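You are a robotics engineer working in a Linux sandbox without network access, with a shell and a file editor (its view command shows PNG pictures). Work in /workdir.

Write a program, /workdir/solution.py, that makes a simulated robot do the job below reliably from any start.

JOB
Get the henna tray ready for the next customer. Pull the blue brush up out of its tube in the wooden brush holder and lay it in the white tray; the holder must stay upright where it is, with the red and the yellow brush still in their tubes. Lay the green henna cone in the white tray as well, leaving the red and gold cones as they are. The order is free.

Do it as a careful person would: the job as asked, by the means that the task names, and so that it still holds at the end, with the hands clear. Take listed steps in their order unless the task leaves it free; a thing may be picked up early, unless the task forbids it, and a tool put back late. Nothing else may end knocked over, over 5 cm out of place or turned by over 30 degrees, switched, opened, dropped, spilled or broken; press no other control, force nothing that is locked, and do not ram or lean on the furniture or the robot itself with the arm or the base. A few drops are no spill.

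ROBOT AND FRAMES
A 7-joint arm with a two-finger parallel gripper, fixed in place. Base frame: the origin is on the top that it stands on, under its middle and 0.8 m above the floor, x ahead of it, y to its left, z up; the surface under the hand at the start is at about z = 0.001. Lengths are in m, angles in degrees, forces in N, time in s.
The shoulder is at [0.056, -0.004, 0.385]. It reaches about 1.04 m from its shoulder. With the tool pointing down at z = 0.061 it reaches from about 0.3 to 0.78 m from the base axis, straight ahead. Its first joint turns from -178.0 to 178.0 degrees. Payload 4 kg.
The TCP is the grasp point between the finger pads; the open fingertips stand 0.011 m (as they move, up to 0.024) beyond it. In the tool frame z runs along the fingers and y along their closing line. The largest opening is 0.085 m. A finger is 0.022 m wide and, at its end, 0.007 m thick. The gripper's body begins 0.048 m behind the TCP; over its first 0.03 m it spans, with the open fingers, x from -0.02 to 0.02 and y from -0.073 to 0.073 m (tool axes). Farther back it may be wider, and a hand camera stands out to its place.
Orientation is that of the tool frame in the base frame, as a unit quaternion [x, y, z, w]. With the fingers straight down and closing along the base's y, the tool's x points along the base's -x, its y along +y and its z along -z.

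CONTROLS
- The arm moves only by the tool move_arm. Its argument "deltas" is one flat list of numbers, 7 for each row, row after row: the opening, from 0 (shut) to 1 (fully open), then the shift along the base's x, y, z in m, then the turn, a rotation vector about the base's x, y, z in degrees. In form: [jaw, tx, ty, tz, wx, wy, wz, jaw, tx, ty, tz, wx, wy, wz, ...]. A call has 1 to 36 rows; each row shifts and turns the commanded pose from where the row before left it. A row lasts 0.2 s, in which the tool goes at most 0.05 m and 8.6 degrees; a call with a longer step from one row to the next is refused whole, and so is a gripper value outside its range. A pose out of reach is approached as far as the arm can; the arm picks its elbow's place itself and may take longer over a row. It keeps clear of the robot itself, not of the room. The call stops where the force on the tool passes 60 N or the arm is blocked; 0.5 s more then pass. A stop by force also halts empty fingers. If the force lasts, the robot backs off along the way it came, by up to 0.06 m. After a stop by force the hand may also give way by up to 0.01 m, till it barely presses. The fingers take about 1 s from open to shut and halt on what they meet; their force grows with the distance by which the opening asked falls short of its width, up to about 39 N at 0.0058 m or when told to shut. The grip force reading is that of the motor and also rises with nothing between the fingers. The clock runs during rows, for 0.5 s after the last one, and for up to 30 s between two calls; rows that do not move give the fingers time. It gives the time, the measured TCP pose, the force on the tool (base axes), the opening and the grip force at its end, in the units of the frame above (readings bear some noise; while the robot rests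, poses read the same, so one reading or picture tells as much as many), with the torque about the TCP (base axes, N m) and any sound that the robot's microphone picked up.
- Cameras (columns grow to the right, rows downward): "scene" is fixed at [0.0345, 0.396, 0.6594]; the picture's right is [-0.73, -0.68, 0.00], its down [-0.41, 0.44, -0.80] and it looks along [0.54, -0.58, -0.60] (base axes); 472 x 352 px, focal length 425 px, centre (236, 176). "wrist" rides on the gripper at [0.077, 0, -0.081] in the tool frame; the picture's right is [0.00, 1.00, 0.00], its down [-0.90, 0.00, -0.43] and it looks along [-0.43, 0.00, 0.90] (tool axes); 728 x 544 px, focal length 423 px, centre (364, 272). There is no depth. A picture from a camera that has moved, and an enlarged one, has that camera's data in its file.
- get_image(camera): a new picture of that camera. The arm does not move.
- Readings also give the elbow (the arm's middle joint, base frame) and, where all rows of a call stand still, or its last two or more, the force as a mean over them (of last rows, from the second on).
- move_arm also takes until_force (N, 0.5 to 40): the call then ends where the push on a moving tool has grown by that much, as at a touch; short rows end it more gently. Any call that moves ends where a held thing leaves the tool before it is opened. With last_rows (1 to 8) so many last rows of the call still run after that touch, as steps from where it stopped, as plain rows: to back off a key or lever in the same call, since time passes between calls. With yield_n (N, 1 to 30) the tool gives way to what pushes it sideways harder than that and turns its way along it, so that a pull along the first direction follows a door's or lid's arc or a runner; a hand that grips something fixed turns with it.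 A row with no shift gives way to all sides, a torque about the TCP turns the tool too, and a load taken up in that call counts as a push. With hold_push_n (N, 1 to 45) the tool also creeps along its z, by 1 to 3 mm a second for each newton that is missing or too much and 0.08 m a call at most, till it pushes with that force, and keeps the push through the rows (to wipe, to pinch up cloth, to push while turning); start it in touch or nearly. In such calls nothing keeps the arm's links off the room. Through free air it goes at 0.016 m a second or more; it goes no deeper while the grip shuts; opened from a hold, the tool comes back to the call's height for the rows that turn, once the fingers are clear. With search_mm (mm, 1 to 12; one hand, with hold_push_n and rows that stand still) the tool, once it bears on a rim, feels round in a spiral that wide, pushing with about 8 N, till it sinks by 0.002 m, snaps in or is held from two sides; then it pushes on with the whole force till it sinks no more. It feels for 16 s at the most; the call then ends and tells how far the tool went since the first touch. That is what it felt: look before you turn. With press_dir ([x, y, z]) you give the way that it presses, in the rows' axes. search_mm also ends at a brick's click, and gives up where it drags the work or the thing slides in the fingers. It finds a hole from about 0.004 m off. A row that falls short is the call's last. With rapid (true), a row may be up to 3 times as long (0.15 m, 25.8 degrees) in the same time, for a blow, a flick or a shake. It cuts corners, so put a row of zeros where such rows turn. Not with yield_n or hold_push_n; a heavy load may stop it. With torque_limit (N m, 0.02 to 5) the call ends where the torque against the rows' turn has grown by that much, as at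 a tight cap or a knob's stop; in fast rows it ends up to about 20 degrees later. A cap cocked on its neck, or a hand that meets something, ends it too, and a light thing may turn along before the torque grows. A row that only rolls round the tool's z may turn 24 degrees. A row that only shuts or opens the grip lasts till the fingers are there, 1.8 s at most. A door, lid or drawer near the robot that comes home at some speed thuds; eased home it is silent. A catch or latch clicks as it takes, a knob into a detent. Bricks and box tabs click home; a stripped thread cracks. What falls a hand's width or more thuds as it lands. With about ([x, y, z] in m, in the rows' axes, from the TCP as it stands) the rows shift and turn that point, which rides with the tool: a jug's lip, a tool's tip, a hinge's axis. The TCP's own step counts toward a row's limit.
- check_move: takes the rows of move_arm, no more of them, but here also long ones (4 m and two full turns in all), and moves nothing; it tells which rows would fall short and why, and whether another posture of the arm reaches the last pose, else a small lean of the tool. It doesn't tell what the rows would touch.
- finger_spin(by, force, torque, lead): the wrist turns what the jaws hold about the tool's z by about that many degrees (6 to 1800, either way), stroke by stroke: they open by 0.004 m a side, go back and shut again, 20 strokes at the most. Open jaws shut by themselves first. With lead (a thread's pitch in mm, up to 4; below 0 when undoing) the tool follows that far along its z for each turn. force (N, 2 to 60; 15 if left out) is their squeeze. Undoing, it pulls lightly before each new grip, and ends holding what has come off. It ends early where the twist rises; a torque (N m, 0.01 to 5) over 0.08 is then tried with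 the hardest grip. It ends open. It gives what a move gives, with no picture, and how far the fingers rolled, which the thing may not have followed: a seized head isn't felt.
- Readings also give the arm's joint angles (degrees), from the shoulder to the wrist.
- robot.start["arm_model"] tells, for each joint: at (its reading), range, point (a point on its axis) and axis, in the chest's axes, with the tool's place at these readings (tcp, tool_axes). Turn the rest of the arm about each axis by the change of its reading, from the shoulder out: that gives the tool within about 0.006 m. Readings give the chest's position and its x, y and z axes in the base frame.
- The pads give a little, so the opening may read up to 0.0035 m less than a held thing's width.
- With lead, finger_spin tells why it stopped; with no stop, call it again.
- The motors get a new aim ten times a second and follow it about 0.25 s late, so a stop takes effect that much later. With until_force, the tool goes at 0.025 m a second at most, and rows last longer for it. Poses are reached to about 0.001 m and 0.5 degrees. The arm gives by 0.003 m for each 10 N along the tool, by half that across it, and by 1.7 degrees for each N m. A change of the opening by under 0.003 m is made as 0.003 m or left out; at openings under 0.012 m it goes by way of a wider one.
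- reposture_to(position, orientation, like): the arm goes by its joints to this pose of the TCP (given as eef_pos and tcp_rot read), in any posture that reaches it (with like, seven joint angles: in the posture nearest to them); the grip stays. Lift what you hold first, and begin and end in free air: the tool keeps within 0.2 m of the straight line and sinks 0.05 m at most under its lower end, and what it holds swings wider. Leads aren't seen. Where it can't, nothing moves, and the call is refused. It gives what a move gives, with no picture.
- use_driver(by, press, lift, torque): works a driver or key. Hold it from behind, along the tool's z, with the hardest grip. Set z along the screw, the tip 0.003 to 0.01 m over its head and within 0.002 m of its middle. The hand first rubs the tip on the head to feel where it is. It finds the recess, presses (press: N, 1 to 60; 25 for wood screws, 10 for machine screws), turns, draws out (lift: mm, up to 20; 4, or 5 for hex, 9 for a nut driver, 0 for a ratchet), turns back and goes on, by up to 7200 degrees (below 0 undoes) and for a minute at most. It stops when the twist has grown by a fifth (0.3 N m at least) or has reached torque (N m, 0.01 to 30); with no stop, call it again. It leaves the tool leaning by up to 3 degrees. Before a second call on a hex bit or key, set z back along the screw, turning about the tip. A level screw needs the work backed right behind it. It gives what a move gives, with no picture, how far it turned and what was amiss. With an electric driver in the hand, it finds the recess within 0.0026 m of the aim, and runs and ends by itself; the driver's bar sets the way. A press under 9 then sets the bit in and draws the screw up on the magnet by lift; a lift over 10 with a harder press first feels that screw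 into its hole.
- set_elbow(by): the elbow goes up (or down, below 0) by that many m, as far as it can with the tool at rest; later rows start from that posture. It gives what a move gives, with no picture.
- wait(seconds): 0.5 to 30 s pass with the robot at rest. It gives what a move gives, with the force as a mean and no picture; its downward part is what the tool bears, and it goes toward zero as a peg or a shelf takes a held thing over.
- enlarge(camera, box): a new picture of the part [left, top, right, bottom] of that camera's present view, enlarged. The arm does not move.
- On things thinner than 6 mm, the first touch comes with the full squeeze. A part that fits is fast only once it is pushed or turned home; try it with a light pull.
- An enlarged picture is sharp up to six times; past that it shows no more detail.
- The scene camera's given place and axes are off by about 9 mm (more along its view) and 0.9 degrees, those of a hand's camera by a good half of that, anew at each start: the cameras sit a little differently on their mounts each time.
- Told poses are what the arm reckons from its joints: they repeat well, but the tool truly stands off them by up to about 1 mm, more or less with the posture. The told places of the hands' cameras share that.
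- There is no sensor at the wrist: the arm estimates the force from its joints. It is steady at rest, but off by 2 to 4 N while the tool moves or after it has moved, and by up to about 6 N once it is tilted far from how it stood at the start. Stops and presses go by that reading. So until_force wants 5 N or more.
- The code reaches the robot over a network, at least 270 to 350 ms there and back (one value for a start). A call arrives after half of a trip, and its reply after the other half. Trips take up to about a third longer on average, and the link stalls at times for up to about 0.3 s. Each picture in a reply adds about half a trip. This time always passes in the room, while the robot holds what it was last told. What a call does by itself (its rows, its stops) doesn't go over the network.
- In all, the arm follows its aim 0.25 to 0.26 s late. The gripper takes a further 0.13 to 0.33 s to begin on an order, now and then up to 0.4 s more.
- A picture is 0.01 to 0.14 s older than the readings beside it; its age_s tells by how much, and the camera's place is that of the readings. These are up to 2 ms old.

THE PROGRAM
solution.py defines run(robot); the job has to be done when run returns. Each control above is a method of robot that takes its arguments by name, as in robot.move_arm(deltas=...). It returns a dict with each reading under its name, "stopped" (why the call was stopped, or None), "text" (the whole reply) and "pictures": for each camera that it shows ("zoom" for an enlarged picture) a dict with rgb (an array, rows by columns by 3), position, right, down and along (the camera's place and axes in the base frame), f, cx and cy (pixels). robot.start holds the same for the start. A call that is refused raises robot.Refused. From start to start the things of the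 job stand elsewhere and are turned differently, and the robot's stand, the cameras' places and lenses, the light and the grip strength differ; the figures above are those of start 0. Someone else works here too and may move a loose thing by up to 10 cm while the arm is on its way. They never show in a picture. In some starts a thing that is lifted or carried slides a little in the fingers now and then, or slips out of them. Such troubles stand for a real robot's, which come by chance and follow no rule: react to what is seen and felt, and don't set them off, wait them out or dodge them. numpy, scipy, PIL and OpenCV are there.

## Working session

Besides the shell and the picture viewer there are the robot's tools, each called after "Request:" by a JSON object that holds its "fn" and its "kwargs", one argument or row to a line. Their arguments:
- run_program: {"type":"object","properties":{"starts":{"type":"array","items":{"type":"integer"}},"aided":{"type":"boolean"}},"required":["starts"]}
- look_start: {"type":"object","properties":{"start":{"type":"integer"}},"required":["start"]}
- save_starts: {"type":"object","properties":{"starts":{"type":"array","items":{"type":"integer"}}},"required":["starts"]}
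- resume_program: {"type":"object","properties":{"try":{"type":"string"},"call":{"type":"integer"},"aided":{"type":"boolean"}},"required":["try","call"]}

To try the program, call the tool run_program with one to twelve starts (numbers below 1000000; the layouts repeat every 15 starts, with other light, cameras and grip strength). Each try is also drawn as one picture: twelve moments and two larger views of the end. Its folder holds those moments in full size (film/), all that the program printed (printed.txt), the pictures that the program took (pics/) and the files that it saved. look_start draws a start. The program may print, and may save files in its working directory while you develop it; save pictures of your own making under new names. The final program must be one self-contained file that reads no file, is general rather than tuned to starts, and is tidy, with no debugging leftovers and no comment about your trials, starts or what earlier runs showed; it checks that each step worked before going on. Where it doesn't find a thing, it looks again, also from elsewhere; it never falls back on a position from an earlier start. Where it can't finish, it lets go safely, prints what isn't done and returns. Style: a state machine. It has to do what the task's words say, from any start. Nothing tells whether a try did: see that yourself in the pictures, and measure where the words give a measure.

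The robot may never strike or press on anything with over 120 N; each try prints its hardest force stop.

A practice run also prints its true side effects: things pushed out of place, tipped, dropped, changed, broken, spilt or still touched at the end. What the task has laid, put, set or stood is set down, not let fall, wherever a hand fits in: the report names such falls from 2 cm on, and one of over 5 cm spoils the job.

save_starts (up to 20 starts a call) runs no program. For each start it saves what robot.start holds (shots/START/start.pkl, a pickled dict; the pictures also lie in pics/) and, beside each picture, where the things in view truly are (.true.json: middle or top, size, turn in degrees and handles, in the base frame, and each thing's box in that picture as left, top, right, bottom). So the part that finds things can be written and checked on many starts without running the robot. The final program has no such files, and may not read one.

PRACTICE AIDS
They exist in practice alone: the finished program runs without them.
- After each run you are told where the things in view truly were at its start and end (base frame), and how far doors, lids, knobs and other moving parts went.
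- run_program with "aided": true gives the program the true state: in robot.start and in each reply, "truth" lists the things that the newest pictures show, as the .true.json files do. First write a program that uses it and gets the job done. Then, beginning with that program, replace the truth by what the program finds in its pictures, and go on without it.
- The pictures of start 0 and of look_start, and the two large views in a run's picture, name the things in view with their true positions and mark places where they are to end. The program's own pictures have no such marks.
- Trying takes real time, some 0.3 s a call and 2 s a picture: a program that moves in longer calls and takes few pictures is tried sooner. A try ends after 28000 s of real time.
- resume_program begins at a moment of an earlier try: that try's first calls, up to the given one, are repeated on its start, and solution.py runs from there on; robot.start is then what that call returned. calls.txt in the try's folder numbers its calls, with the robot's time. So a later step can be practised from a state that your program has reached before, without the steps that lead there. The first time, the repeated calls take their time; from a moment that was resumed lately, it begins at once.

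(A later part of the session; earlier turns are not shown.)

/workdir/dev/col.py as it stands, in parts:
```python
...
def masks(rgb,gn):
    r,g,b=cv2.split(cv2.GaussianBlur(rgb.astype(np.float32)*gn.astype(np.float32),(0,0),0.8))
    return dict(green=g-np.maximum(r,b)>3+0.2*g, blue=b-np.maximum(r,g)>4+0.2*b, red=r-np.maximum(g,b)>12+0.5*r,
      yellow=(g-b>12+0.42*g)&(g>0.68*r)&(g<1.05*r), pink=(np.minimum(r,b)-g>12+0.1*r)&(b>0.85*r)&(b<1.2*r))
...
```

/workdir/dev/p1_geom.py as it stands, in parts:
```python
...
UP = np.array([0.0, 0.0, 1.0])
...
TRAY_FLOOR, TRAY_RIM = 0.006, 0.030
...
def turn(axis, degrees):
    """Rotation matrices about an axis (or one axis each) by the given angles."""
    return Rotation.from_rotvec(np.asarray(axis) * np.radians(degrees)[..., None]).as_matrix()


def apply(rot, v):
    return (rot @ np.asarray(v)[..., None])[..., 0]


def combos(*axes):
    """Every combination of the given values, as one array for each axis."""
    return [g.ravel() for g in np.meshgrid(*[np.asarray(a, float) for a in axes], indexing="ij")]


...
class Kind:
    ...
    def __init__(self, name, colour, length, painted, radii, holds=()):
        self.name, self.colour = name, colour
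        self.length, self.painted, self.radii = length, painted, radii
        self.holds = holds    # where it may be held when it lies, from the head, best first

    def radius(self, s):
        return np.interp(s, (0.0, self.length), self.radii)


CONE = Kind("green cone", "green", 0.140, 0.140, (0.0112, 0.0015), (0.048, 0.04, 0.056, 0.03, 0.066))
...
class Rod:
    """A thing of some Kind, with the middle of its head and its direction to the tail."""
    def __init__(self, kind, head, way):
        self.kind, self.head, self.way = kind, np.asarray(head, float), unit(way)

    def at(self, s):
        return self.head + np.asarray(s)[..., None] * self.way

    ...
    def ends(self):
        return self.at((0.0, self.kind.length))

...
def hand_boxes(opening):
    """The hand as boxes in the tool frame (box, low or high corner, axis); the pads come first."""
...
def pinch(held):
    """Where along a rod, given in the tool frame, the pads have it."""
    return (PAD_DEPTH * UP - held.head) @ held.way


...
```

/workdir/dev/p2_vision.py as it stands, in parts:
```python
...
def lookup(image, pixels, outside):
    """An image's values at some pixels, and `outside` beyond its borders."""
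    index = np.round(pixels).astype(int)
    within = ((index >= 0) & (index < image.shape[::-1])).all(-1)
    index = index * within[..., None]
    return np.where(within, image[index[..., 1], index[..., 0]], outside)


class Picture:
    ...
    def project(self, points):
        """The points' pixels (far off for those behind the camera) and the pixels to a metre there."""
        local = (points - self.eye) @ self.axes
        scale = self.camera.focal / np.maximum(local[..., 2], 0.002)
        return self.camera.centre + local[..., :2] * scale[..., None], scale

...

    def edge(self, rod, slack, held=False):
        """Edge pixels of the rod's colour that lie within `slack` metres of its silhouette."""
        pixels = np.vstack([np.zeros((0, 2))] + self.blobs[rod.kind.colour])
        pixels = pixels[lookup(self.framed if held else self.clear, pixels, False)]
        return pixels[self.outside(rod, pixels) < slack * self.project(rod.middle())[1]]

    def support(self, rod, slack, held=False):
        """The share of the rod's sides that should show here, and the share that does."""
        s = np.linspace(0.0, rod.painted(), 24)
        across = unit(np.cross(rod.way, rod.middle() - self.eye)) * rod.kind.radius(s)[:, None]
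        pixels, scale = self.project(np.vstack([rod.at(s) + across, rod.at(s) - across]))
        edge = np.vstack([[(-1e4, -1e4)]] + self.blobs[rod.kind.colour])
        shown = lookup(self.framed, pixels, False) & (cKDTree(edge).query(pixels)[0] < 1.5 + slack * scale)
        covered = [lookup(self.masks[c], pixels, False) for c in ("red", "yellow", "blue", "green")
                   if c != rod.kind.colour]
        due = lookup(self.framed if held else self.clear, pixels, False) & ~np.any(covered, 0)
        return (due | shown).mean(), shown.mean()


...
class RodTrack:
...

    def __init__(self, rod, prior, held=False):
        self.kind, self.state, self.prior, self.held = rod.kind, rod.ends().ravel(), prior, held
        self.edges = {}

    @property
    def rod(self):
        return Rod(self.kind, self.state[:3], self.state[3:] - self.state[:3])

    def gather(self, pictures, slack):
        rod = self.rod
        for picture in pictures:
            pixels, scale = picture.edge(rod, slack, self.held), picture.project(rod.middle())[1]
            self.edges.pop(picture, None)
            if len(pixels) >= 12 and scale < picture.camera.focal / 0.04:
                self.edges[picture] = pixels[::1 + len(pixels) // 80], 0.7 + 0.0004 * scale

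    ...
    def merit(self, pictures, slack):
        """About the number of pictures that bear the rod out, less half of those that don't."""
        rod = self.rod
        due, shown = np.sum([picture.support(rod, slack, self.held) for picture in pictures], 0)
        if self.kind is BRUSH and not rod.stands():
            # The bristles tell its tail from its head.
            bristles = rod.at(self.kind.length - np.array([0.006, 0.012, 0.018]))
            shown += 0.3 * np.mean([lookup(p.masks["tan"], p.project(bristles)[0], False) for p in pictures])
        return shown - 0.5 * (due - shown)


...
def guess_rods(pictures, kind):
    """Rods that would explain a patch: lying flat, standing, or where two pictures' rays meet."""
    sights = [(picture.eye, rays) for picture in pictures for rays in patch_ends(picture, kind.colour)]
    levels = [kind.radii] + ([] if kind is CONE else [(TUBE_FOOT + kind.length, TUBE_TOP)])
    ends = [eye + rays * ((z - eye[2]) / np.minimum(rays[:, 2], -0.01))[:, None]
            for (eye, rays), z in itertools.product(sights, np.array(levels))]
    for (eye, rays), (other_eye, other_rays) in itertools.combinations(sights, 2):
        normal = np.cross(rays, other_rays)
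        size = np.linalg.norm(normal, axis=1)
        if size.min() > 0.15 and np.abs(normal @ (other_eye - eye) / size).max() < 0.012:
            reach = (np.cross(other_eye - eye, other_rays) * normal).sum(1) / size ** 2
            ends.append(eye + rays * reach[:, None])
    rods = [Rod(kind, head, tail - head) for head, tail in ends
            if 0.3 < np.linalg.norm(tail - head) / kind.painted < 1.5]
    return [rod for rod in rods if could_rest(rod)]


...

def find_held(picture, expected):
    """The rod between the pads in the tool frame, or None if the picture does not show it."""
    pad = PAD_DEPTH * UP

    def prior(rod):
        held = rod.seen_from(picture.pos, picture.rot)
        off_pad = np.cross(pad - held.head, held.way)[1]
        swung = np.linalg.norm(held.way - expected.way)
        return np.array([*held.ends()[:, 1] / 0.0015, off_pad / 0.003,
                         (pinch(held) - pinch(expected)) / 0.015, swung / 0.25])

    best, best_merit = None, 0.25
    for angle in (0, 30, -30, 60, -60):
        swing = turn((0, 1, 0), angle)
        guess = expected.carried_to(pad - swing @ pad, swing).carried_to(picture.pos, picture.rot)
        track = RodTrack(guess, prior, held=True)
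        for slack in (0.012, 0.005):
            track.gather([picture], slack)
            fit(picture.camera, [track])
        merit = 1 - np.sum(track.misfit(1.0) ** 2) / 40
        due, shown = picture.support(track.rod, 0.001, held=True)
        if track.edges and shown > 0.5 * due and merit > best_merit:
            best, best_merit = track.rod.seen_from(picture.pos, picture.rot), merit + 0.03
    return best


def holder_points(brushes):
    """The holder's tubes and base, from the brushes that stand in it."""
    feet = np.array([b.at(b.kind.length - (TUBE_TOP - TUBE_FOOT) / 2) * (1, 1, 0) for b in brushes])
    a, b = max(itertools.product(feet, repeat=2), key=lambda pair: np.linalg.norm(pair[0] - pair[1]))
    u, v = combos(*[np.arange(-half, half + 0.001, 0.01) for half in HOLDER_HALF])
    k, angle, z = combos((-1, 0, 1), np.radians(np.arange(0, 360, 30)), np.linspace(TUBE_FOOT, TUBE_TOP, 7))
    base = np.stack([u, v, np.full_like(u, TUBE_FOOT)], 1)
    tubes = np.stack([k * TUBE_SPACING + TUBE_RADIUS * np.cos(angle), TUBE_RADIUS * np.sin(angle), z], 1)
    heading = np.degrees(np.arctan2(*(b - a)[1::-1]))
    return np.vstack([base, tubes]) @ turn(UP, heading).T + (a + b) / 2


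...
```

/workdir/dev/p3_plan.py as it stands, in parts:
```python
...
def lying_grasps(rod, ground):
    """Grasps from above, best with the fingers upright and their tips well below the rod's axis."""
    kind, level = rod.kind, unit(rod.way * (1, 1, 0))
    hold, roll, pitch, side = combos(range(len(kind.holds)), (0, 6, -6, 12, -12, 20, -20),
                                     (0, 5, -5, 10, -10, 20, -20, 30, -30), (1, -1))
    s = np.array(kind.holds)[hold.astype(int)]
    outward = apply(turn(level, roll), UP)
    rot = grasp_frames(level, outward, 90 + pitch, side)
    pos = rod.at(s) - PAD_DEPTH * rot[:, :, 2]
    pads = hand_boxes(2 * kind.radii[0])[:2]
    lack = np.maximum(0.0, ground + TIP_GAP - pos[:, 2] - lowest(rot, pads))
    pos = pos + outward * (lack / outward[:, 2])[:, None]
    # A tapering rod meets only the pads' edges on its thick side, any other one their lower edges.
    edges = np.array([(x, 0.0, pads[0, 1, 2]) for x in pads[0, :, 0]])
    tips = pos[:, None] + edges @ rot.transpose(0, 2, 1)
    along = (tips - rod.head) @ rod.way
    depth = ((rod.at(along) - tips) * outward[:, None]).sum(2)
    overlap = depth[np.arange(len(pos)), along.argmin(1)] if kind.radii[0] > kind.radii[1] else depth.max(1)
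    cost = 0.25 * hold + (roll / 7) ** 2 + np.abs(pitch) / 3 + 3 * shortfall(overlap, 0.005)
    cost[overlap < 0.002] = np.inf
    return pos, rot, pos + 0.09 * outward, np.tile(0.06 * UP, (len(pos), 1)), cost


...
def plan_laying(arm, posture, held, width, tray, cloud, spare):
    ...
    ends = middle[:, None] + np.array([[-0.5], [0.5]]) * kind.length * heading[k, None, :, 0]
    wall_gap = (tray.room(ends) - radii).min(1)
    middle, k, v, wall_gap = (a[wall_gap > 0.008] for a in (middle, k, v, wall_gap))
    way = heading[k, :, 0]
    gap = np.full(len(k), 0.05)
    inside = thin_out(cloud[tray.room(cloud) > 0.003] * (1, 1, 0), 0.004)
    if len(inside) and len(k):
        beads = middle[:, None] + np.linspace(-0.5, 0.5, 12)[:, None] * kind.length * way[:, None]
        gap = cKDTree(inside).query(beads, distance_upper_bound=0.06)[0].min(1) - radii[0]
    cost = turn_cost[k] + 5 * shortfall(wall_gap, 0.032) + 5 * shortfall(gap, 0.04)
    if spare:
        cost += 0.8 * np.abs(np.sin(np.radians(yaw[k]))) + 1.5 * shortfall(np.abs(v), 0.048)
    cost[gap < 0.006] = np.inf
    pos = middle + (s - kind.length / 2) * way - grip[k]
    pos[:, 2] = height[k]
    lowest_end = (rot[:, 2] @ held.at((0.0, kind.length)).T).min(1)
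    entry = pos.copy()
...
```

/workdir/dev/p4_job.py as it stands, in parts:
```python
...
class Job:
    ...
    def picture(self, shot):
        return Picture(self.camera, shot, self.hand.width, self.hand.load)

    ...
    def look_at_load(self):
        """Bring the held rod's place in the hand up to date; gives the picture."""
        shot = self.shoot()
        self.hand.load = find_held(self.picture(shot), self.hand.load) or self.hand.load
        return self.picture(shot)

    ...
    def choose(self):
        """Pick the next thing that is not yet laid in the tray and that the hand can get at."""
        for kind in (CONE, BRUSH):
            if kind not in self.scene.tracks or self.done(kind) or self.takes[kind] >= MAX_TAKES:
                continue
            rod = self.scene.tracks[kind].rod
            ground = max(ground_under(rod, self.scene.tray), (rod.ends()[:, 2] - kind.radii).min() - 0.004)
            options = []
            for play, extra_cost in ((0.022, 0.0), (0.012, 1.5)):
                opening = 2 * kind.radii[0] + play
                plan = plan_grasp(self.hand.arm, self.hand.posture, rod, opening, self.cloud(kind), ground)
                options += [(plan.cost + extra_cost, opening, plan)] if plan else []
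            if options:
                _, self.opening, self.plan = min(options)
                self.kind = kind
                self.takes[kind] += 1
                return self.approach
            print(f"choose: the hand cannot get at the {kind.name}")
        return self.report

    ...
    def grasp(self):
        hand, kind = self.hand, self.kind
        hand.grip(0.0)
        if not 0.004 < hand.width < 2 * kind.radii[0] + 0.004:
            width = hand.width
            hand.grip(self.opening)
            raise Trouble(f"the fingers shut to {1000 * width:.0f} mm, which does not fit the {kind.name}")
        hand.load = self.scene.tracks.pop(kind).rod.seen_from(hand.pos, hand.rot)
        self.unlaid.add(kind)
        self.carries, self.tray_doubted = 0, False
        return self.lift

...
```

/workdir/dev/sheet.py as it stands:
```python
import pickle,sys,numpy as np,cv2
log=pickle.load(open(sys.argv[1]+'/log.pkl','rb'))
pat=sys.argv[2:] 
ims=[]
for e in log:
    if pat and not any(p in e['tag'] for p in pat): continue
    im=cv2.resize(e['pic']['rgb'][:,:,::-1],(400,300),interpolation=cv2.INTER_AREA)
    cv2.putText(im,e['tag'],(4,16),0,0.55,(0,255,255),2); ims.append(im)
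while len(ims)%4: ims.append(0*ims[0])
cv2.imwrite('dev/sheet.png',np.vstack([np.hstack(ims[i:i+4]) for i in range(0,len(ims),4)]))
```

```bash
cd /workdir; python - <<'E'
import re
p=open('dev/p2_vision.py').read()
a=p.index('def find_held('); b=p.index('def holder_points(')
new='''def find_held(picture, expected):
    """The rod between the pads, in the tool frame: as expected, unless the picture shows that it has slid.

    It can only slide and swing in the plane between the pads, so its width in each row of the picture tells.
    """
    kind, camera = expected.kind, picture.camera
    rows = np.arange(4, picture.grey.shape[0] - 4, 4)
    middle = int(picture.project(picture.pos)[0][0])
    seen = picture.masks[kind.colour][rows, middle - 65:middle + 66].sum(1)
    if (seen > 8).sum() < 10:
        return expected
    rays = picture.rays(np.column_stack([np.full(len(rows), middle), rows])) @ picture.rot
    rays /= (rays @ camera.axes[:, 2])[:, None]

    slide, swing, sag = combos(np.arange(-20, 21) * 0.002, np.arange(-40, 41) * 2.0, np.arange(-1, 3) * 0.003)
    s = pinch(expected)
    way = apply(turn((0, 1, 0), swing), expected.way)
    across = np.cross(way, (0.0, 1.0, 0.0))
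    head = expected.at(s) + sag[:, None] * UP - (s + slide)[:, None] * way
    inward, onward = across @ rays.T, way @ rays.T
    depth = ((head - camera.place) * across).sum(1)[:, None] / inward
    along = depth * onward - ((head - camera.place) * way).sum(1)[:, None]
    within = along.clip(0.0, kind.painted)
    chord = kind.radius(within) ** 2 - ((along - within) * inward / onward) ** 2
    width = 2 * camera.focal * np.sqrt(chord.clip(0.0)) / np.where(depth > 0.02, depth, np.inf)

    # Shade and sheen can hide its colour, so too little of that counts for less than too much.
    cost = np.min([(((seen - stoutness * width) / (3 + 0.12 * seen)).clip(-0.5, 1.0) ** 2).sum(1)
                   for stoutness in (0.86, 0.91, 0.96, 1.01, 1.06)], 0)
    heights = picture.pos[2] + (head @ picture.rot[2])[:, None] + np.outer(way @ picture.rot[2], (0.0, kind.length))
    cost += ((TRAY_FLOOR - (heights - kind.radii).min(1)).clip(0.0) / 0.003) ** 2
    cost += np.log1p((slide / 0.003) ** 2) + np.log1p((swing / 5) ** 2) + np.log1p((sag / 0.002) ** 2)
    return Rod(kind, head[cost.argmin()], way[cost.argmin()])


'''
p=p[:a]+new+p[b:]
p=p.replace('def edge(self, rod, slack, held=False):','def edge(self, rod, slack):').replace('lookup(self.framed if held else self.clear, pixels, False)','lookup(self.clear, pixels, False)')
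p=p.replace('def support(self, rod, slack, held=False):','def support(self, rod, slack):')
p=p.replace('''    def __init__(self, rod, prior, held=False):
        self.kind, self.state, self.prior, self.held = rod.kind, rod.ends().ravel(), prior, held
        self.edges = {}
''','''    def __init__(self, rod, prior):
        self.kind, self.state, self.prior, self.edges = rod.kind, rod.ends().ravel(), prior, {}
''').replace('picture.edge(rod, slack, self.held)','picture.edge(rod, slack)').replace('picture.support(rod, slack, self.held)','picture.support(rod, slack)')
open('dev/p2_vision.py','w').write(p)
p=open('dev/p1_geom.py').read()
p=p.replace("        self.length, self.painted, self.radii = length, painted, radii\n","        self.length, self.painted, self.radii, self.girth = length, painted, radii, 2 * max(radii)\n")
open('dev/p1_geom.py','w').write(p)
p=open('dev/p3_plan.py').read()
p=p.replace('hand_boxes(2 * kind.radii[0])','hand_boxes(kind.girth)').replace('.min(1) - radii[0]','.min(1) - kind.girth / 2').replace('if kind.radii[0] > kind.radii[1] else','if kind is CONE else').replace("# A tapering rod meets only the pads' edges on its thick side, any other one their lower edges.","# The cone meets only the pads' edges on its thick side, a brush their lower edges.")
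open('dev/p3_plan.py','w').write(p)
p=open('dev/p4_job.py').read()
p=p.replace('opening = 2 * kind.radii[0] + play','opening = kind.girth + play').replace('< 2 * kind.radii[0] + 0.004','< kind.girth + 0.004').replace('find_held(self.picture(shot), self.hand.load) or self.hand.load','find_held(self.picture(shot), self.hand.load)')
open('dev/p4_job.py','w').write(p)
E
grep -n "held" dev/p2_vision.py; grep -n "radii\[0\]" dev/p*.py; dev/build.sh p5_dev.py; sed -i 's/^\(\s*\)if e\[.tag.\] in (n+. up.*/\1if False:/' dev/tv.py; python dev/tv.py 2>&1 | grep -v "tray sides" | cut -c1-150 | head -90
```

```text
385:def find_held(picture, expected):
dev/p3_plan.py:121:    taper = np.degrees((radii[0] - radii[1]) / kind.length)
 1331  7795 64256 solution.py
runs/006_start0/log.pkl 5.5s mount [-3.8 -0.6 -1.6 -4.3 -3.3 -2.5] sd [2.7 0.8 2.1 4.2 3.  6.5]
  tray [ 1.2 -1.7] 0.3 [array([18., 43., 56., 34.]), array([11., 21., 56., 20.])] ['green', 'blue', 'red', 'yellow'] 3019
   cone [ 0.5 -1.8 -1.9  2.3  1. ] 2.76
   brush [ 1.7 -1.9 -3.1  0.3  4.1] 3.0
     cone over [-0.  -0.9 -1.1  0.9 -0.2] [1.0, 1.0] [1.0, 0.96]
     cone entry [-0.2 -0.2 -0.6  0.7 -0.4] [1.0, 1.0] [1.0, 0.96]
     brush over [ 1.1 -1.3 -2.9  2.2  6.7] [1.0, 1.0] [1.0, 1.0]
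     brush entry [ 1.  -1.3 -2.8  2.7  7.5] [1.0, 1.0] [1.0, 1.0]
runs/006_start1/log.pkl 5.9s mount [ 2.9  3.3  3.3  6.7 -9.1  2.8] sd [3.  0.8 2.2 4.4 3.1 6.6]
  tray [ 1.3 -2.4] -0.5 [array([23., 56., 62., 36.]), array([ 3., 35., 62., 35.])] ['green', 'blue', 'red', 'yellow'] 3052
   cone [-2.   1.8  1.   1.2  0.1] 2.62
   brush [ 0.3 -2.6 -4.3 -2.8  1.6] 3.0
     cone over [ 1.7  2.2  1.   1.4 -0. ] [1.0, 0.96] [1.0, 1.0]
     cone entry [ 2.   2.5  1.1  1.3 -0.3] [1.0, 1.0] [1.0, 0.96]
runs/006_start10/log.pkl 5.2s mount [ 0.9  1.8  1.7  0.4 -2.7  9. ] sd [2.2 0.8 1.9 3.7 3.  5.3]
  tray [-0.1  0.6] 0.3 [array([27., 63., 55., 36.]), array([27., 63., 55., 36.])] ['green', 'blue', 'red', 'yellow'] 3225
   cone [1.6 2.4 3.1 1.6 0.2] 2.91
   brush [ 0.9 -0.8 -4.5  1.4  4.6] 2.56
     cone over [ 0.9 -0.2  0.8  1.5 -0.2] [0.96, 0.96] [0.96, 0.96]
     cone entry [ 0.7 -0.5  0.4  1.5 -0.2] [0.88, 0.88] [0.88, 0.88]
runs/006_start11/log.pkl 4.4s mount [-1.5  0.4  9.5  1.9  0.2  3.5] sd [2.7 0.8 2.  4.2 2.8 6.8]
  tray [-2.5  0.8] -0.4 [array([22., 54., 56., 35.]), array([19., 39., 56., 22.])] ['green', 'blue', 'red', 'yellow'] 2872
   cone [0.5 1.7 2.5 2.6 0.4] 2.78
   brush [-0.8  1.1  0.7  1.7  1.9] 2.79
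     cone over [0.1 1.2 1.5 2.  0.2] [1.0, 1.0] [1.0, 1.0]
     cone entry [0.3 1.1 1.2 2.1 0.4] [1.0, 1.0] [1.0, 1.0]
runs/006_start12/log.pkl 5.9s mount [-1.5 -1.7  0.5 -4.1  0.8 -0.4] sd [2.5 0.8 1.9 3.8 2.8 6.3]
  tray [1.6 1.7] -0.3 [array([20., 54., 61., 36.]), array([16., 43., 61., 36.])] ['green', 'blue', 'red', 'yellow'] 3155
   cone [2.6 1.6 0.2 1.4 0.9] 2.91
   brush [ 0.8 -0.7 -2.8 -2.7 -0.1] 2.81
     cone over [2.2 1.6 0.4 1.  0.4] [0.92, 0.92] [0.92, 0.92]
     cone entry [2.1 1.3 0.2 0.9 0.4] [0.83, 0.83] [0.83, 0.83]
runs/006_start2/log.pkl 4.6s mount [ 2.1 -2.3 -1.5  5.   1.4 -2.3] sd [2.5 0.8 2.4 3.9 2.8 6.2]
  tray [-3.   2.3] 0.2 [array([25., 37., 63., 31.]), array([25., 35., 63.,  0.])] ['green', 'blue', 'red', 'yellow'] 3088
   cone [ 1.1 -2.2 -3.8  2.6  0.3] 2.81
   brush [ 1.   0.3 -1.9  2.   4.3] 3.0
     cone over [ 0.8 -0.5 -1.8  2.  -0.1] [1.0, 0.96] [1.0, 0.96]
     cone entry [ 0.9 -0.4 -1.7  1.9 -0.1] [1.0, 0.96] [1.0, 0.96]
runs/006_start3/log.pkl 5.5s mount [-2.1 -1.4  3.  -5.6  0.8 -4.8] sd [2.4 0.8 1.9 3.8 2.9 5.8]
  tray [-0.4 -0.4] -0.1 [array([27., 63., 63., 36.]), array([27., 60., 63., 32.])] ['green', 'blue', 'red', 'yellow'] 3196
   cone [ 2.3 -1.7  0.1  1.5  0.7] 2.91
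   brush [ 0.7 -0.7 -3.4 -1.3 -0.1] 2.75
     cone over [ 2.2 -1.   0.2  1.7  0.5] [0.92, 0.92] [0.92, 0.92]
     cone entry [ 2.3 -0.8  0.3  1.8  0.6] [0.83, 0.83] [0.83, 0.83]
runs/006_start5/log.pkl 4.8s mount [-3.4 -1.1 -0.6 -0.6 -2.5  3. ] sd [2.8 0.8 2.3 4.5 3.1 6.5]
  tray [1.3 2.3] 0.1 [array([24., 58., 47., 36.]), array([ 5., 57., 44., 36.])] ['green', 'blue', 'red', 'yellow'] 2981
   cone [-0.2 -0.1 -0.4  1.7  0.3] 2.62
   brush [ 0.9  1.1 -0.5 -2.   2.3] 2.97
     cone over [ 0.1 -1.4 -1.7  1.  -0.1] [1.0, 1.0] [1.0, 1.0]
     cone entry [ 0.3 -1.4 -1.8  1.  -0. ] [0.96, 0.96] [0.96, 0.96]
runs/006_start7/log.pkl 4.5s mount [-1.4  0.9 -4.7 -4.4 -4.   1.9] sd [2.8 0.8 2.4 4.3 3.2 6.3]
  tray [0.3 1.7] 0.4 [array([18., 59., 46., 36.]), array([ 0., 50., 42., 36.])] ['green', 'blue', 'red', 'yellow'] 3027
   cone [-0.2  2.1  1.4  2.1  1. ] 2.81
   brush [ 2.1 -0.2 -2.4  1.8  4.8] 3.0
     cone over [2.  0.9 0.9 0.9 0.7] [1.0, 0.98] [1.0, 0.96]
     cone entry [2.2 0.7 0.5 1.  0.8] [1.0, 1.0] [1.0, 0.96]
runs/003_start9/log.pkl 3.4s mount [ 2.3  1.2 -7.1  0.1 -4.  -0.3] sd [3.  0.8 2.1 5.  3.8 5.6]
  tray [-2.4 -0.5] 0.2 [array([12., 40., 41., 23.]), array([ 5., 30., 40., 22.])] ['green', 'blue', 'red', 'yellow'] 3478
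   cone [ 3.  -1.9 -0.1  1.4  0.2] 2.01
   brush [ 0.9 -1.3 -2.1 -0.9  1.4] 2.0
     cone over [ 2.7 -1.1  0.4  1.1  0. ] [1.0, 0.96] [1.0, 0.96]
     cone entry [ 2.6 -0.7  0.7  0.8 -0.3] [1.0, 1.0] [1.0, 0.96]
     cone at [ 2.6 -0.6  0.8  0.2 -0.6] [0.77, 0.77] [0.77, 0.77]
     brush over [ 1.1 -0.6 -0.9 -0.5  2.5] [1.0, 1.0] [1.0, 1.0]
     brush entry [ 1.2 -0.5 -0.8 -0.4  2.6] [1.0, 1.0] [1.0, 1.0]
     brush at [ 1.3 -0.3 -0.5 -0.3  2.5] [1.0, 1.0] [1.0, 1.0]
```

Request:
{"fn": "run_program", "kwargs": {
  "starts": [0,1,2,11,5,7],
  "aided": true
}}

```text
start 0: the program ran to its end; ended at 146 s after 59 calls; force stops 0; side effects: none; picture: runs/010_start0/film.png
truly, at the start (base frame, m): blue dye brush middle [0.484, 0.135, 0.097], turned -45.0 degrees; henna cone tray top [0.782, -0.168, 0.006], turned 78.0 degrees; henna cone middle [0.577, 0.017, 0.01], turned -63.0 degrees; red dye brush middle [0.438, 0.181, 0.097], turned -45.0 degrees; yellow dye brush middle [0.53, 0.089, 0.097], turned -45.0 degrees; brush stand middle [0.479, 0.129, 0.037], turned -45.0 degrees; price stand middle [0.486, -0.358, 0.05], turned 135.0 degrees
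truly, at the end (base frame, m): blue dye brush middle [0.821, -0.149, 0.011], turned 154.0 degrees; henna cone tray top [0.782, -0.168, 0.006], turned 78.0 degrees; henna cone middle [0.766, -0.137, 0.016], turned -11.0 degrees; red dye brush middle [0.437, 0.18, 0.097], turned -45.0 degrees; yellow dye brush middle [0.529, 0.088, 0.097], turned -45.0 degrees; brush stand middle [0.478, 0.129, 0.037], turned -45.0 degrees
Done: the green cone and the blue brush lie in the tray.

start 1: the program ran to its end; ended at 342 s after 139 calls; force stops 0; side effects: none; picture: runs/010_start1/film.png
truly, at the start (base frame, m): blue dye brush middle [0.46, 0.234, 0.097], turned -45.0 degrees; henna cone tray top [0.774, -0.125, 0.006], turned 117.0 degrees; henna cone middle [0.465, 0.115, 0.01], turned -139.0 degrees; red dye brush middle [0.414, 0.28, 0.097], turned -45.0 degrees; yellow dye brush middle [0.506, 0.188, 0.097], turned -45.0 degrees; brush stand middle [0.455, 0.229, 0.037], turned -45.0 degrees; price stand middle [0.462, -0.259, 0.05], turned 135.0 degrees; henna cone tray middle [0.774, -0.125, 0.015], turned 117.0 degrees; henna cone middle [0.822, -0.217, 0.016], turned 116.0 degrees
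truly, at the end (base frame, m): blue dye brush middle [0.729, -0.1, 0.011], turned -144.0 degrees; henna cone tray top [0.774, -0.125, 0.006], turned 117.0 degrees; henna cone middle [0.448, 0.165, 0.01], turned -138.0 degrees; red dye brush middle [0.414, 0.28, 0.097], turned -45.0 degrees; yellow dye brush middle [0.506, 0.188, 0.097], turned -45.0 degrees; brush stand middle [0.455, 0.229, 0.037], turned -45.0 degrees
approach: the green cone is not where it was seen before
approach: the green cone is not where it was seen before
approach: the green cone is not where it was seen before
approach: the green cone is not where it was seen before
approach: the green cone is not where it was seen before
approach: the green cone is not where it was seen before
carry: the blue brush slipped out of the fingers
Not done: the green cone was not seen lying in the tray

start 2: the program ran to its end; ended at 145 s after 59 calls; force stops 0; side effects: none; picture: runs/010_start2/film.png
truly, at the start (base frame, m): blue dye brush middle [0.448, 0.171, 0.097], turned -45.0 degrees; henna cone tray top [0.767, -0.168, 0.006], turned 47.0 degrees; henna cone middle [0.655, 0.011, 0.01], turned 136.0 degrees; red dye brush middle [0.402, 0.217, 0.097], turned -45.0 degrees; yellow dye brush middle [0.494, 0.125, 0.097], turned -45.0 degrees; brush stand middle [0.443, 0.165, 0.037], turned -45.0 degrees; price stand middle [0.45, -0.322, 0.05], turned 135.0 degrees; henna cone middle [0.675, -0.267, 0.016], turned 48.0 degrees; henna cone middle [0.697, -0.245, 0.016], turned 46.0 degrees
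truly, at the end (base frame, m): blue dye brush middle [0.803, -0.162, 0.011], turned -48.0 degrees; henna cone tray top [0.767, -0.168, 0.006], turned 47.0 degrees; henna cone middle [0.76, -0.117, 0.016], turned 137.0 degrees; red dye brush middle [0.402, 0.217, 0.097], turned -45.0 degrees; yellow dye brush middle [0.494, 0.125, 0.097], turned -45.0 degrees; brush stand middle [0.443, 0.165, 0.037], turned -45.0 degrees
Done: the green cone and the blue brush lie in the tray.

start 11: the program ran to its end; ended at 221 s after 95 calls; force stops 0; side effects: none; picture: runs/010_start11/film.png
truly, at the start (base frame, m): blue dye brush middle [0.478, 0.252, 0.097], turned -45.0 degrees; henna cone tray top [0.745, -0.131, 0.006], turned 80.0 degrees; henna cone middle [0.484, -0.029, 0.01], turned -18.0 degrees; red dye brush middle [0.432, 0.298, 0.097], turned -45.0 degrees; yellow dye brush middle [0.524, 0.206, 0.097], turned -45.0 degrees; brush stand middle [0.473, 0.247, 0.037], turned -45.0 degrees; price stand middle [0.48, -0.241, 0.05], turned 135.0 degrees; henna cone middle [0.728, -0.234, 0.016], turned 79.0 degrees; henna cone middle [0.721, -0.264, 0.016], turned 81.0 degrees; henna cone tray middle [0.745, -0.131, 0.015], turned 80.0 degrees
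truly, at the end (base frame, m): blue dye brush middle [0.772, -0.091, 0.011], turned -21.0 degrees; henna cone tray top [0.745, -0.131, 0.006], turned 80.0 degrees; henna cone middle [0.705, -0.089, 0.014], turned -14.0 degrees; red dye brush middle [0.432, 0.298, 0.097], turned -45.0 degrees; yellow dye brush middle [0.524, 0.206, 0.097], turned -45.0 degrees; brush stand middle [0.473, 0.247, 0.037], turned -45.0 degrees
approach: the green cone is not where it was seen before
approach: the green cone is not where it was seen before
carry: the green cone sits differently in the fingers
Done: the green cone and the blue brush lie in the tray.

start 5: the program ran to its end; ended at 151 s after 59 calls; force stops 0; side effects: none; picture: runs/010_start5/film.png
truly, at the start (base frame, m): blue dye brush middle [0.471, 0.147, 0.097], turned -45.0 degrees; henna cone tray top [0.738, -0.164, 0.006], turned -43.0 degrees; henna cone middle [0.464, -0.022, 0.01], turned -71.0 degrees; red dye brush middle [0.425, 0.193, 0.097], turned -45.0 degrees; yellow dye brush middle [0.517, 0.101, 0.097], turned -45.0 degrees; brush stand middle [0.466, 0.142, 0.037], turned -45.0 degrees; henna cone middle [0.64, -0.072, 0.016], turned -42.0 degrees; henna cone middle [0.662, -0.094, 0.016], turned -44.0 degrees; price stand middle [0.473, -0.346, 0.05], turned 135.0 degrees; henna cone tray middle [0.738, -0.164, 0.015], turned -43.0 degrees
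truly, at the end (base frame, m): blue dye brush middle [0.779, -0.176, 0.011], turned 33.0 degrees; henna cone tray top [0.738, -0.164, 0.006], turned -43.0 degrees; henna cone middle [0.737, -0.21, 0.016], turned 47.0 degrees; red dye brush middle [0.425, 0.193, 0.097], turned -45.0 degrees; yellow dye brush middle [0.517, 0.101, 0.097], turned -45.0 degrees; brush stand middle [0.466, 0.142, 0.037], turned -45.0 degrees
Done: the green cone and the blue brush lie in the tray.

start 7: the program ran to its end; ended at 141 s after 59 calls; force stops 0; side effects: none; picture: runs/010_start7/film.png
truly, at the start (base frame, m): blue dye brush middle [0.423, 0.195, 0.097], turned -45.0 degrees; henna cone tray top [0.672, -0.224, 0.006], turned -46.0 degrees; henna cone middle [0.618, 0.157, 0.01], turned 75.0 degrees; red dye brush middle [0.377, 0.241, 0.097], turned -45.0 degrees; yellow dye brush middle [0.469, 0.149, 0.097], turned -45.0 degrees; brush stand middle [0.418, 0.19, 0.037], turned -45.0 degrees; henna cone middle [0.579, -0.127, 0.016], turned -45.0 degrees; henna cone middle [0.6, -0.15, 0.016], turned -47.0 degrees; henna cone tray middle [0.672, -0.224, 0.015], turned -46.0 degrees; price stand middle [0.425, -0.298, 0.05], turned 135.0 degrees
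truly, at the end (base frame, m): blue dye brush middle [0.707, -0.242, 0.011], turned 26.0 degrees; henna cone tray top [0.672, -0.224, 0.006], turned -46.0 degrees; henna cone middle [0.662, -0.268, 0.016], turned 45.0 degrees; red dye brush middle [0.377, 0.241, 0.097], turned -45.0 degrees; yellow dye brush middle [0.469, 0.149, 0.097], turned -45.0 degrees; brush stand middle [0.418, 0.19, 0.037], turned -45.0 degrees
Done: the green cone and the blue brush lie in the tray.
```

```bash
cd /workdir; grep -v "^   repo\|cpu" runs/010_start1/dev.txt | cut -c1-150 | head -120; python dev/sheet.py runs/010_start1 approach
```

```text
STATE survey
   move t 0.9 [0.5204, -0.1532, 0.3609] F [-1.6, -1.2, -0.6] w 0.0853 0.1 [   8   30   44   82  -21   76 -143] None []
  pic 0 ['pictures', 'stopped', 'taken', 'text', 'truth']
  pic 1 
  pic 2 
  tray [  0.7734  -0.1267 116.7943] mount [ 0.0007  0.0028  0.0056  0.0024 -0.0086 -0.002 ]
   green cone [0.5105 0.0619 0.0123 0.4179 0.1664 0.0015]
   blue brush [0.4681 0.2402 0.1799 0.454  0.2212 0.0116]
   red brush [0.4267 0.2763 0.1778 0.3937 0.3026 0.0131]
   yellow brush [0.5135 0.1949 0.1786 0.4992 0.1766 0.0102]
STATE choose
  plan [0.4787 0.0977 0.0258] cost 0.43 z [-0.  0. -1.] 0.044399999999999995
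STATE approach
   move t 27.4 [0.4511, 0.2106, 0.4638] F [-2.2, -1.4, -0.5] w 0.0444 0.0 [ 11  10 -17  87   0  71  27] None []
   move t 33.5 [0.4787, 0.0979, 0.1157] F [-0.3, -1.2, 0.4] w 0.0444 0.1 [ -1  44 -21 109  28  32  93] None []
  pic 3 
   move t 37.1 [0.4799, 0.1029, 0.0667] F [-0.9, -1.0, -0.2] w 0.0444 0.1 [  2  50 -17 109  31  26  90] None []
  pic 4 
  TROUBLE the green cone is not where it was seen before
STATE back_off
   move t 40.5 [0.4796, 0.1029, 0.1575] F [-0.1, -1.0, 0.3] w 0.0444 0.0 [ -3  40 -25 107  26  39  94] None []
STATE survey
   move t 46.8 [0.4517, 0.2105, 0.4631] F [-0.2, -1.3, 0.0] w 0.0853 0.0 [ 11  10 -18  87   0  71  28] None []
  pic 5 
  pic 6 
  pic 7 
  tray [  0.7737  -0.1244 116.8468] mount [ 0.0007  0.0028  0.0056  0.0024 -0.0086 -0.002 ]
   green cone [0.4944 0.1141 0.0127 0.4008 0.2176 0.0017]
   blue brush [0.4684 0.2419 0.1801 0.4531 0.2236 0.0118]
   red brush [0.422  0.2875 0.1787 0.4056 0.2765 0.0099]
   yellow brush [0.5139 0.1963 0.1793 0.4988 0.1787 0.0109]
STATE choose
  plan [0.4747 0.1292 0.0315] cost 17.01 z [-0.2015  0.4917 -0.8471] 0.044399999999999995
STATE approach
   move t 62.9 [0.5681, -0.1942, 0.4658] F [-1.4, -2.1, -0.9] w 0.0448 0.1 [-39  19 -15  77  -7  66  26] None []
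   move t 67.6 [0.461, 0.1159, 0.1191] F [-1.2, 1.3, 0.5] w 0.0448 0.0 [ -4  49   2 103 -40  51  -8] None []
  pic 8 
  TROUBLE the green cone is not where it was seen before
STATE back_off
   move t 70.9 [0.4479, 0.1028, 0.2078] F [-1.1, 0.2, -1.2] w 0.0448 0.1 [ -4  38   4 104 -35  60 -14] None []
STATE survey
   move t 75.9 [0.4509, 0.21, 0.4634] F [-0.5, 1.2, -0.2] w 0.0848 0.0 [ 14  10 -14  87  -1  71  28] None []
  pic 9 
  pic 10 
  pic 11 
  tray [  0.7736  -0.1243 116.8688] mount [ 0.0007  0.0028  0.0056  0.0024 -0.0086 -0.002 ]
   green cone [0.4939 0.1144 0.0131 0.4004 0.218  0.0018]
   blue brush [0.4682 0.242  0.1803 0.4533 0.2245 0.0118]
   red brush [0.4217 0.2879 0.1773 0.405  0.276  0.0085]
   yellow brush [0.5138 0.1962 0.179  0.4985 0.1793 0.0106]
STATE choose
  plan [0.4693 0.1299 0.0324] cost 17.04 z [ 0.1336  0.3546 -0.9254] 0.044399999999999995
STATE approach
   move t 91.7 [0.5678, -0.1943, 0.4662] F [-0.8, -1.3, -0.8] w 0.0448 0.1 [-39  20 -15  76  -7  67  26] None []
   move t 97.2 [0.4467, 0.1094, 0.1166] F [-1.1, -1.2, 1.3] w 0.0448 0.1 [ -1  40  -1 126 -74  20  26] None []
  pic 12 
   move t 100.8 [0.4623, 0.1197, 0.0713] F [-0.7, -0.9, 1.2] w 0.0448 0.0 [ -3  48  -7 123 -88  16  40] None []
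  pic 13 
  TROUBLE the green cone is not where it was seen before
STATE back_off
   move t 104.3 [0.4384, 0.0992, 0.1559] F [-1.4, 0.0, -1.0] w 0.0448 0.1 [  1  33   4 127 -63  26  16] None []
STATE survey
   move t 111.6 [0.4507, 0.2107, 0.4634] F [-1.3, -0.5, -0.3] w 0.0848 0.0 [ 14  10 -14  87  -1  71  28] None []
  pic 14 
  pic 15 
  pic 16 
  tray [  0.7736  -0.1256 116.8297] mount [ 0.0007  0.0028  0.0056  0.0024 -0.0086 -0.002 ]
   green cone [0.4944 0.1128 0.0123 0.4009 0.2165 0.0016]
   blue brush [0.4683 0.2411 0.1793 0.4535 0.223  0.0109]
   red brush [0.4269 0.2773 0.1778 0.3941 0.3038 0.0131]
   yellow brush [0.5141 0.1954 0.1789 0.4989 0.1774 0.0105]
STATE choose
  plan [0.4696 0.1282 0.0324] cost 15.17 z [ 0.1337  0.3546 -0.9254] 0.044399999999999995
STATE approach
   move t 128.4 [0.5681, -0.194, 0.4655] F [-1.3, -1.0, -0.4] w 0.0448 0.0 [-38  20 -16  77  -7  66  26] None []
   move t 133.7 [0.4468, 0.1083, 0.1172] F [-1.6, -0.8, 1.0] w 0.0448 0.1 [ -1  40  -1 126 -74  21  25] None []
  pic 17 
   move t 137.6 [0.4625, 0.1184, 0.0701] F [-0.8, -0.5, 2.4] w 0.0448 0.0 [ -4  48  -7 123 -88  16  40] None []
  pic 18 
  TROUBLE the green cone is not where it was seen before
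STATE back_off
   move t 140.9 [0.4387, 0.0977, 0.155] F [-2.0, -1.0, 0.4] w 0.0448 0.0 [  1  33   4 127 -63  26  15] None []
STATE survey
   move t 148.0 [0.451, 0.2101, 0.4635] F [0.1, 0.0, -0.2] w 0.0848 0.0 [ 15   9 -13  88  -2  71  28] None []
  pic 19 
  pic 20 
  pic 21 
  tray [  0.7738  -0.1241 116.9041] mount [ 0.0007  0.0028  0.0056  0.0024 -0.0086 -0.002 ]
   green cone [0.494  0.1146 0.013  0.4003 0.218  0.0017]
   blue brush [0.4678 0.2422 0.1803 0.454  0.2236 0.0118]
   red brush [0.4213 0.2879 0.178  0.4059 0.276  0.0091]
   yellow brush [0.5137 0.1963 0.1791 0.499  0.1795 0.0105]
STATE choose
  plan [0.4743 0.1297 0.0315] cost 17.16 z [-0.2024  0.4914 -0.8471] 0.044399999999999995
STATE approach
   move t 165.5 [0.5683, -0.1946, 0.4652] F [-2.1, -1.8, -0.9] w 0.0448 0.0 [-39  20 -16  76  -7  66  26] None []
   move t 170.2 [0.4605, 0.1173, 0.1195] F [-1.4, 1.3, 0.0] w 0.0448 0.0 [ -3  49   2 103 -39  51  -9] None []
  pic 22 
  TROUBLE the green cone is not where it was seen before
STATE back_off
   move t 173.4 [0.4466, 0.1034, 0.2084] F [-1.4, 0.3, -0.3] w 0.0448 0.1 [ -4  38   4 104 -35  61 -14] None []
STATE survey
   move t 178.5 [0.4516, 0.2105, 0.4633] F [-0.5, -0.2, 0.5] w 0.0848 0.0 [ 14  10 -14  87  -1  71  28] None []
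  pic 23 
  pic 24 
  pic 25 
  tray [  0.7736  -0.1256 116.8133] mount [ 0.0007  0.0028  0.0056  0.0024 -0.0086 -0.002 ]
   green cone [0.4943 0.1131 0.0124 0.4008 0.2167 0.0014]
   blue brush [0.4682 0.2414 0.1796 0.4541 0.2215 0.0114]
   red brush [0.4267 0.2788 0.1777 0.3932 0.3036 0.0129]
   yellow brush [0.5142 0.1955 0.1788 0.4984 0.1786 0.0104]
STATE choose
  plan [0.4691 0.1293 0.0317] cost 15.04 z [ 0.1946  0.293  -0.9361] 0.044399999999999995
STATE approach
   move t 195.8 [0.5682, -0.1947, 0.466] F [-1.0, -0.8, -1.4] w 0.0448 0.0 [-39  20 -16  76  -7  66  26] None []
   move t 201.8 [0.4461, 0.109, 0.1151] F [-1.2, -2.2, 0.2] w 0.0448 0.1 [ 10  39   9 130 -93  22  41] None []
  pic 26 
   move t 205.4 [0.4611, 0.1211, 0.0711] F [-1.3, -0.1, 0.3] w 0.0448 0.1 [  13   47   11  127 -107   25   52] None []
  pic 27 
   move t 208.9 [0.4717, 0.1287, 0.0324] F [-0.7, -0.8, 5.1] w 0.0448 0.6 [  16   54   13  124 -114   28   57] None []
```

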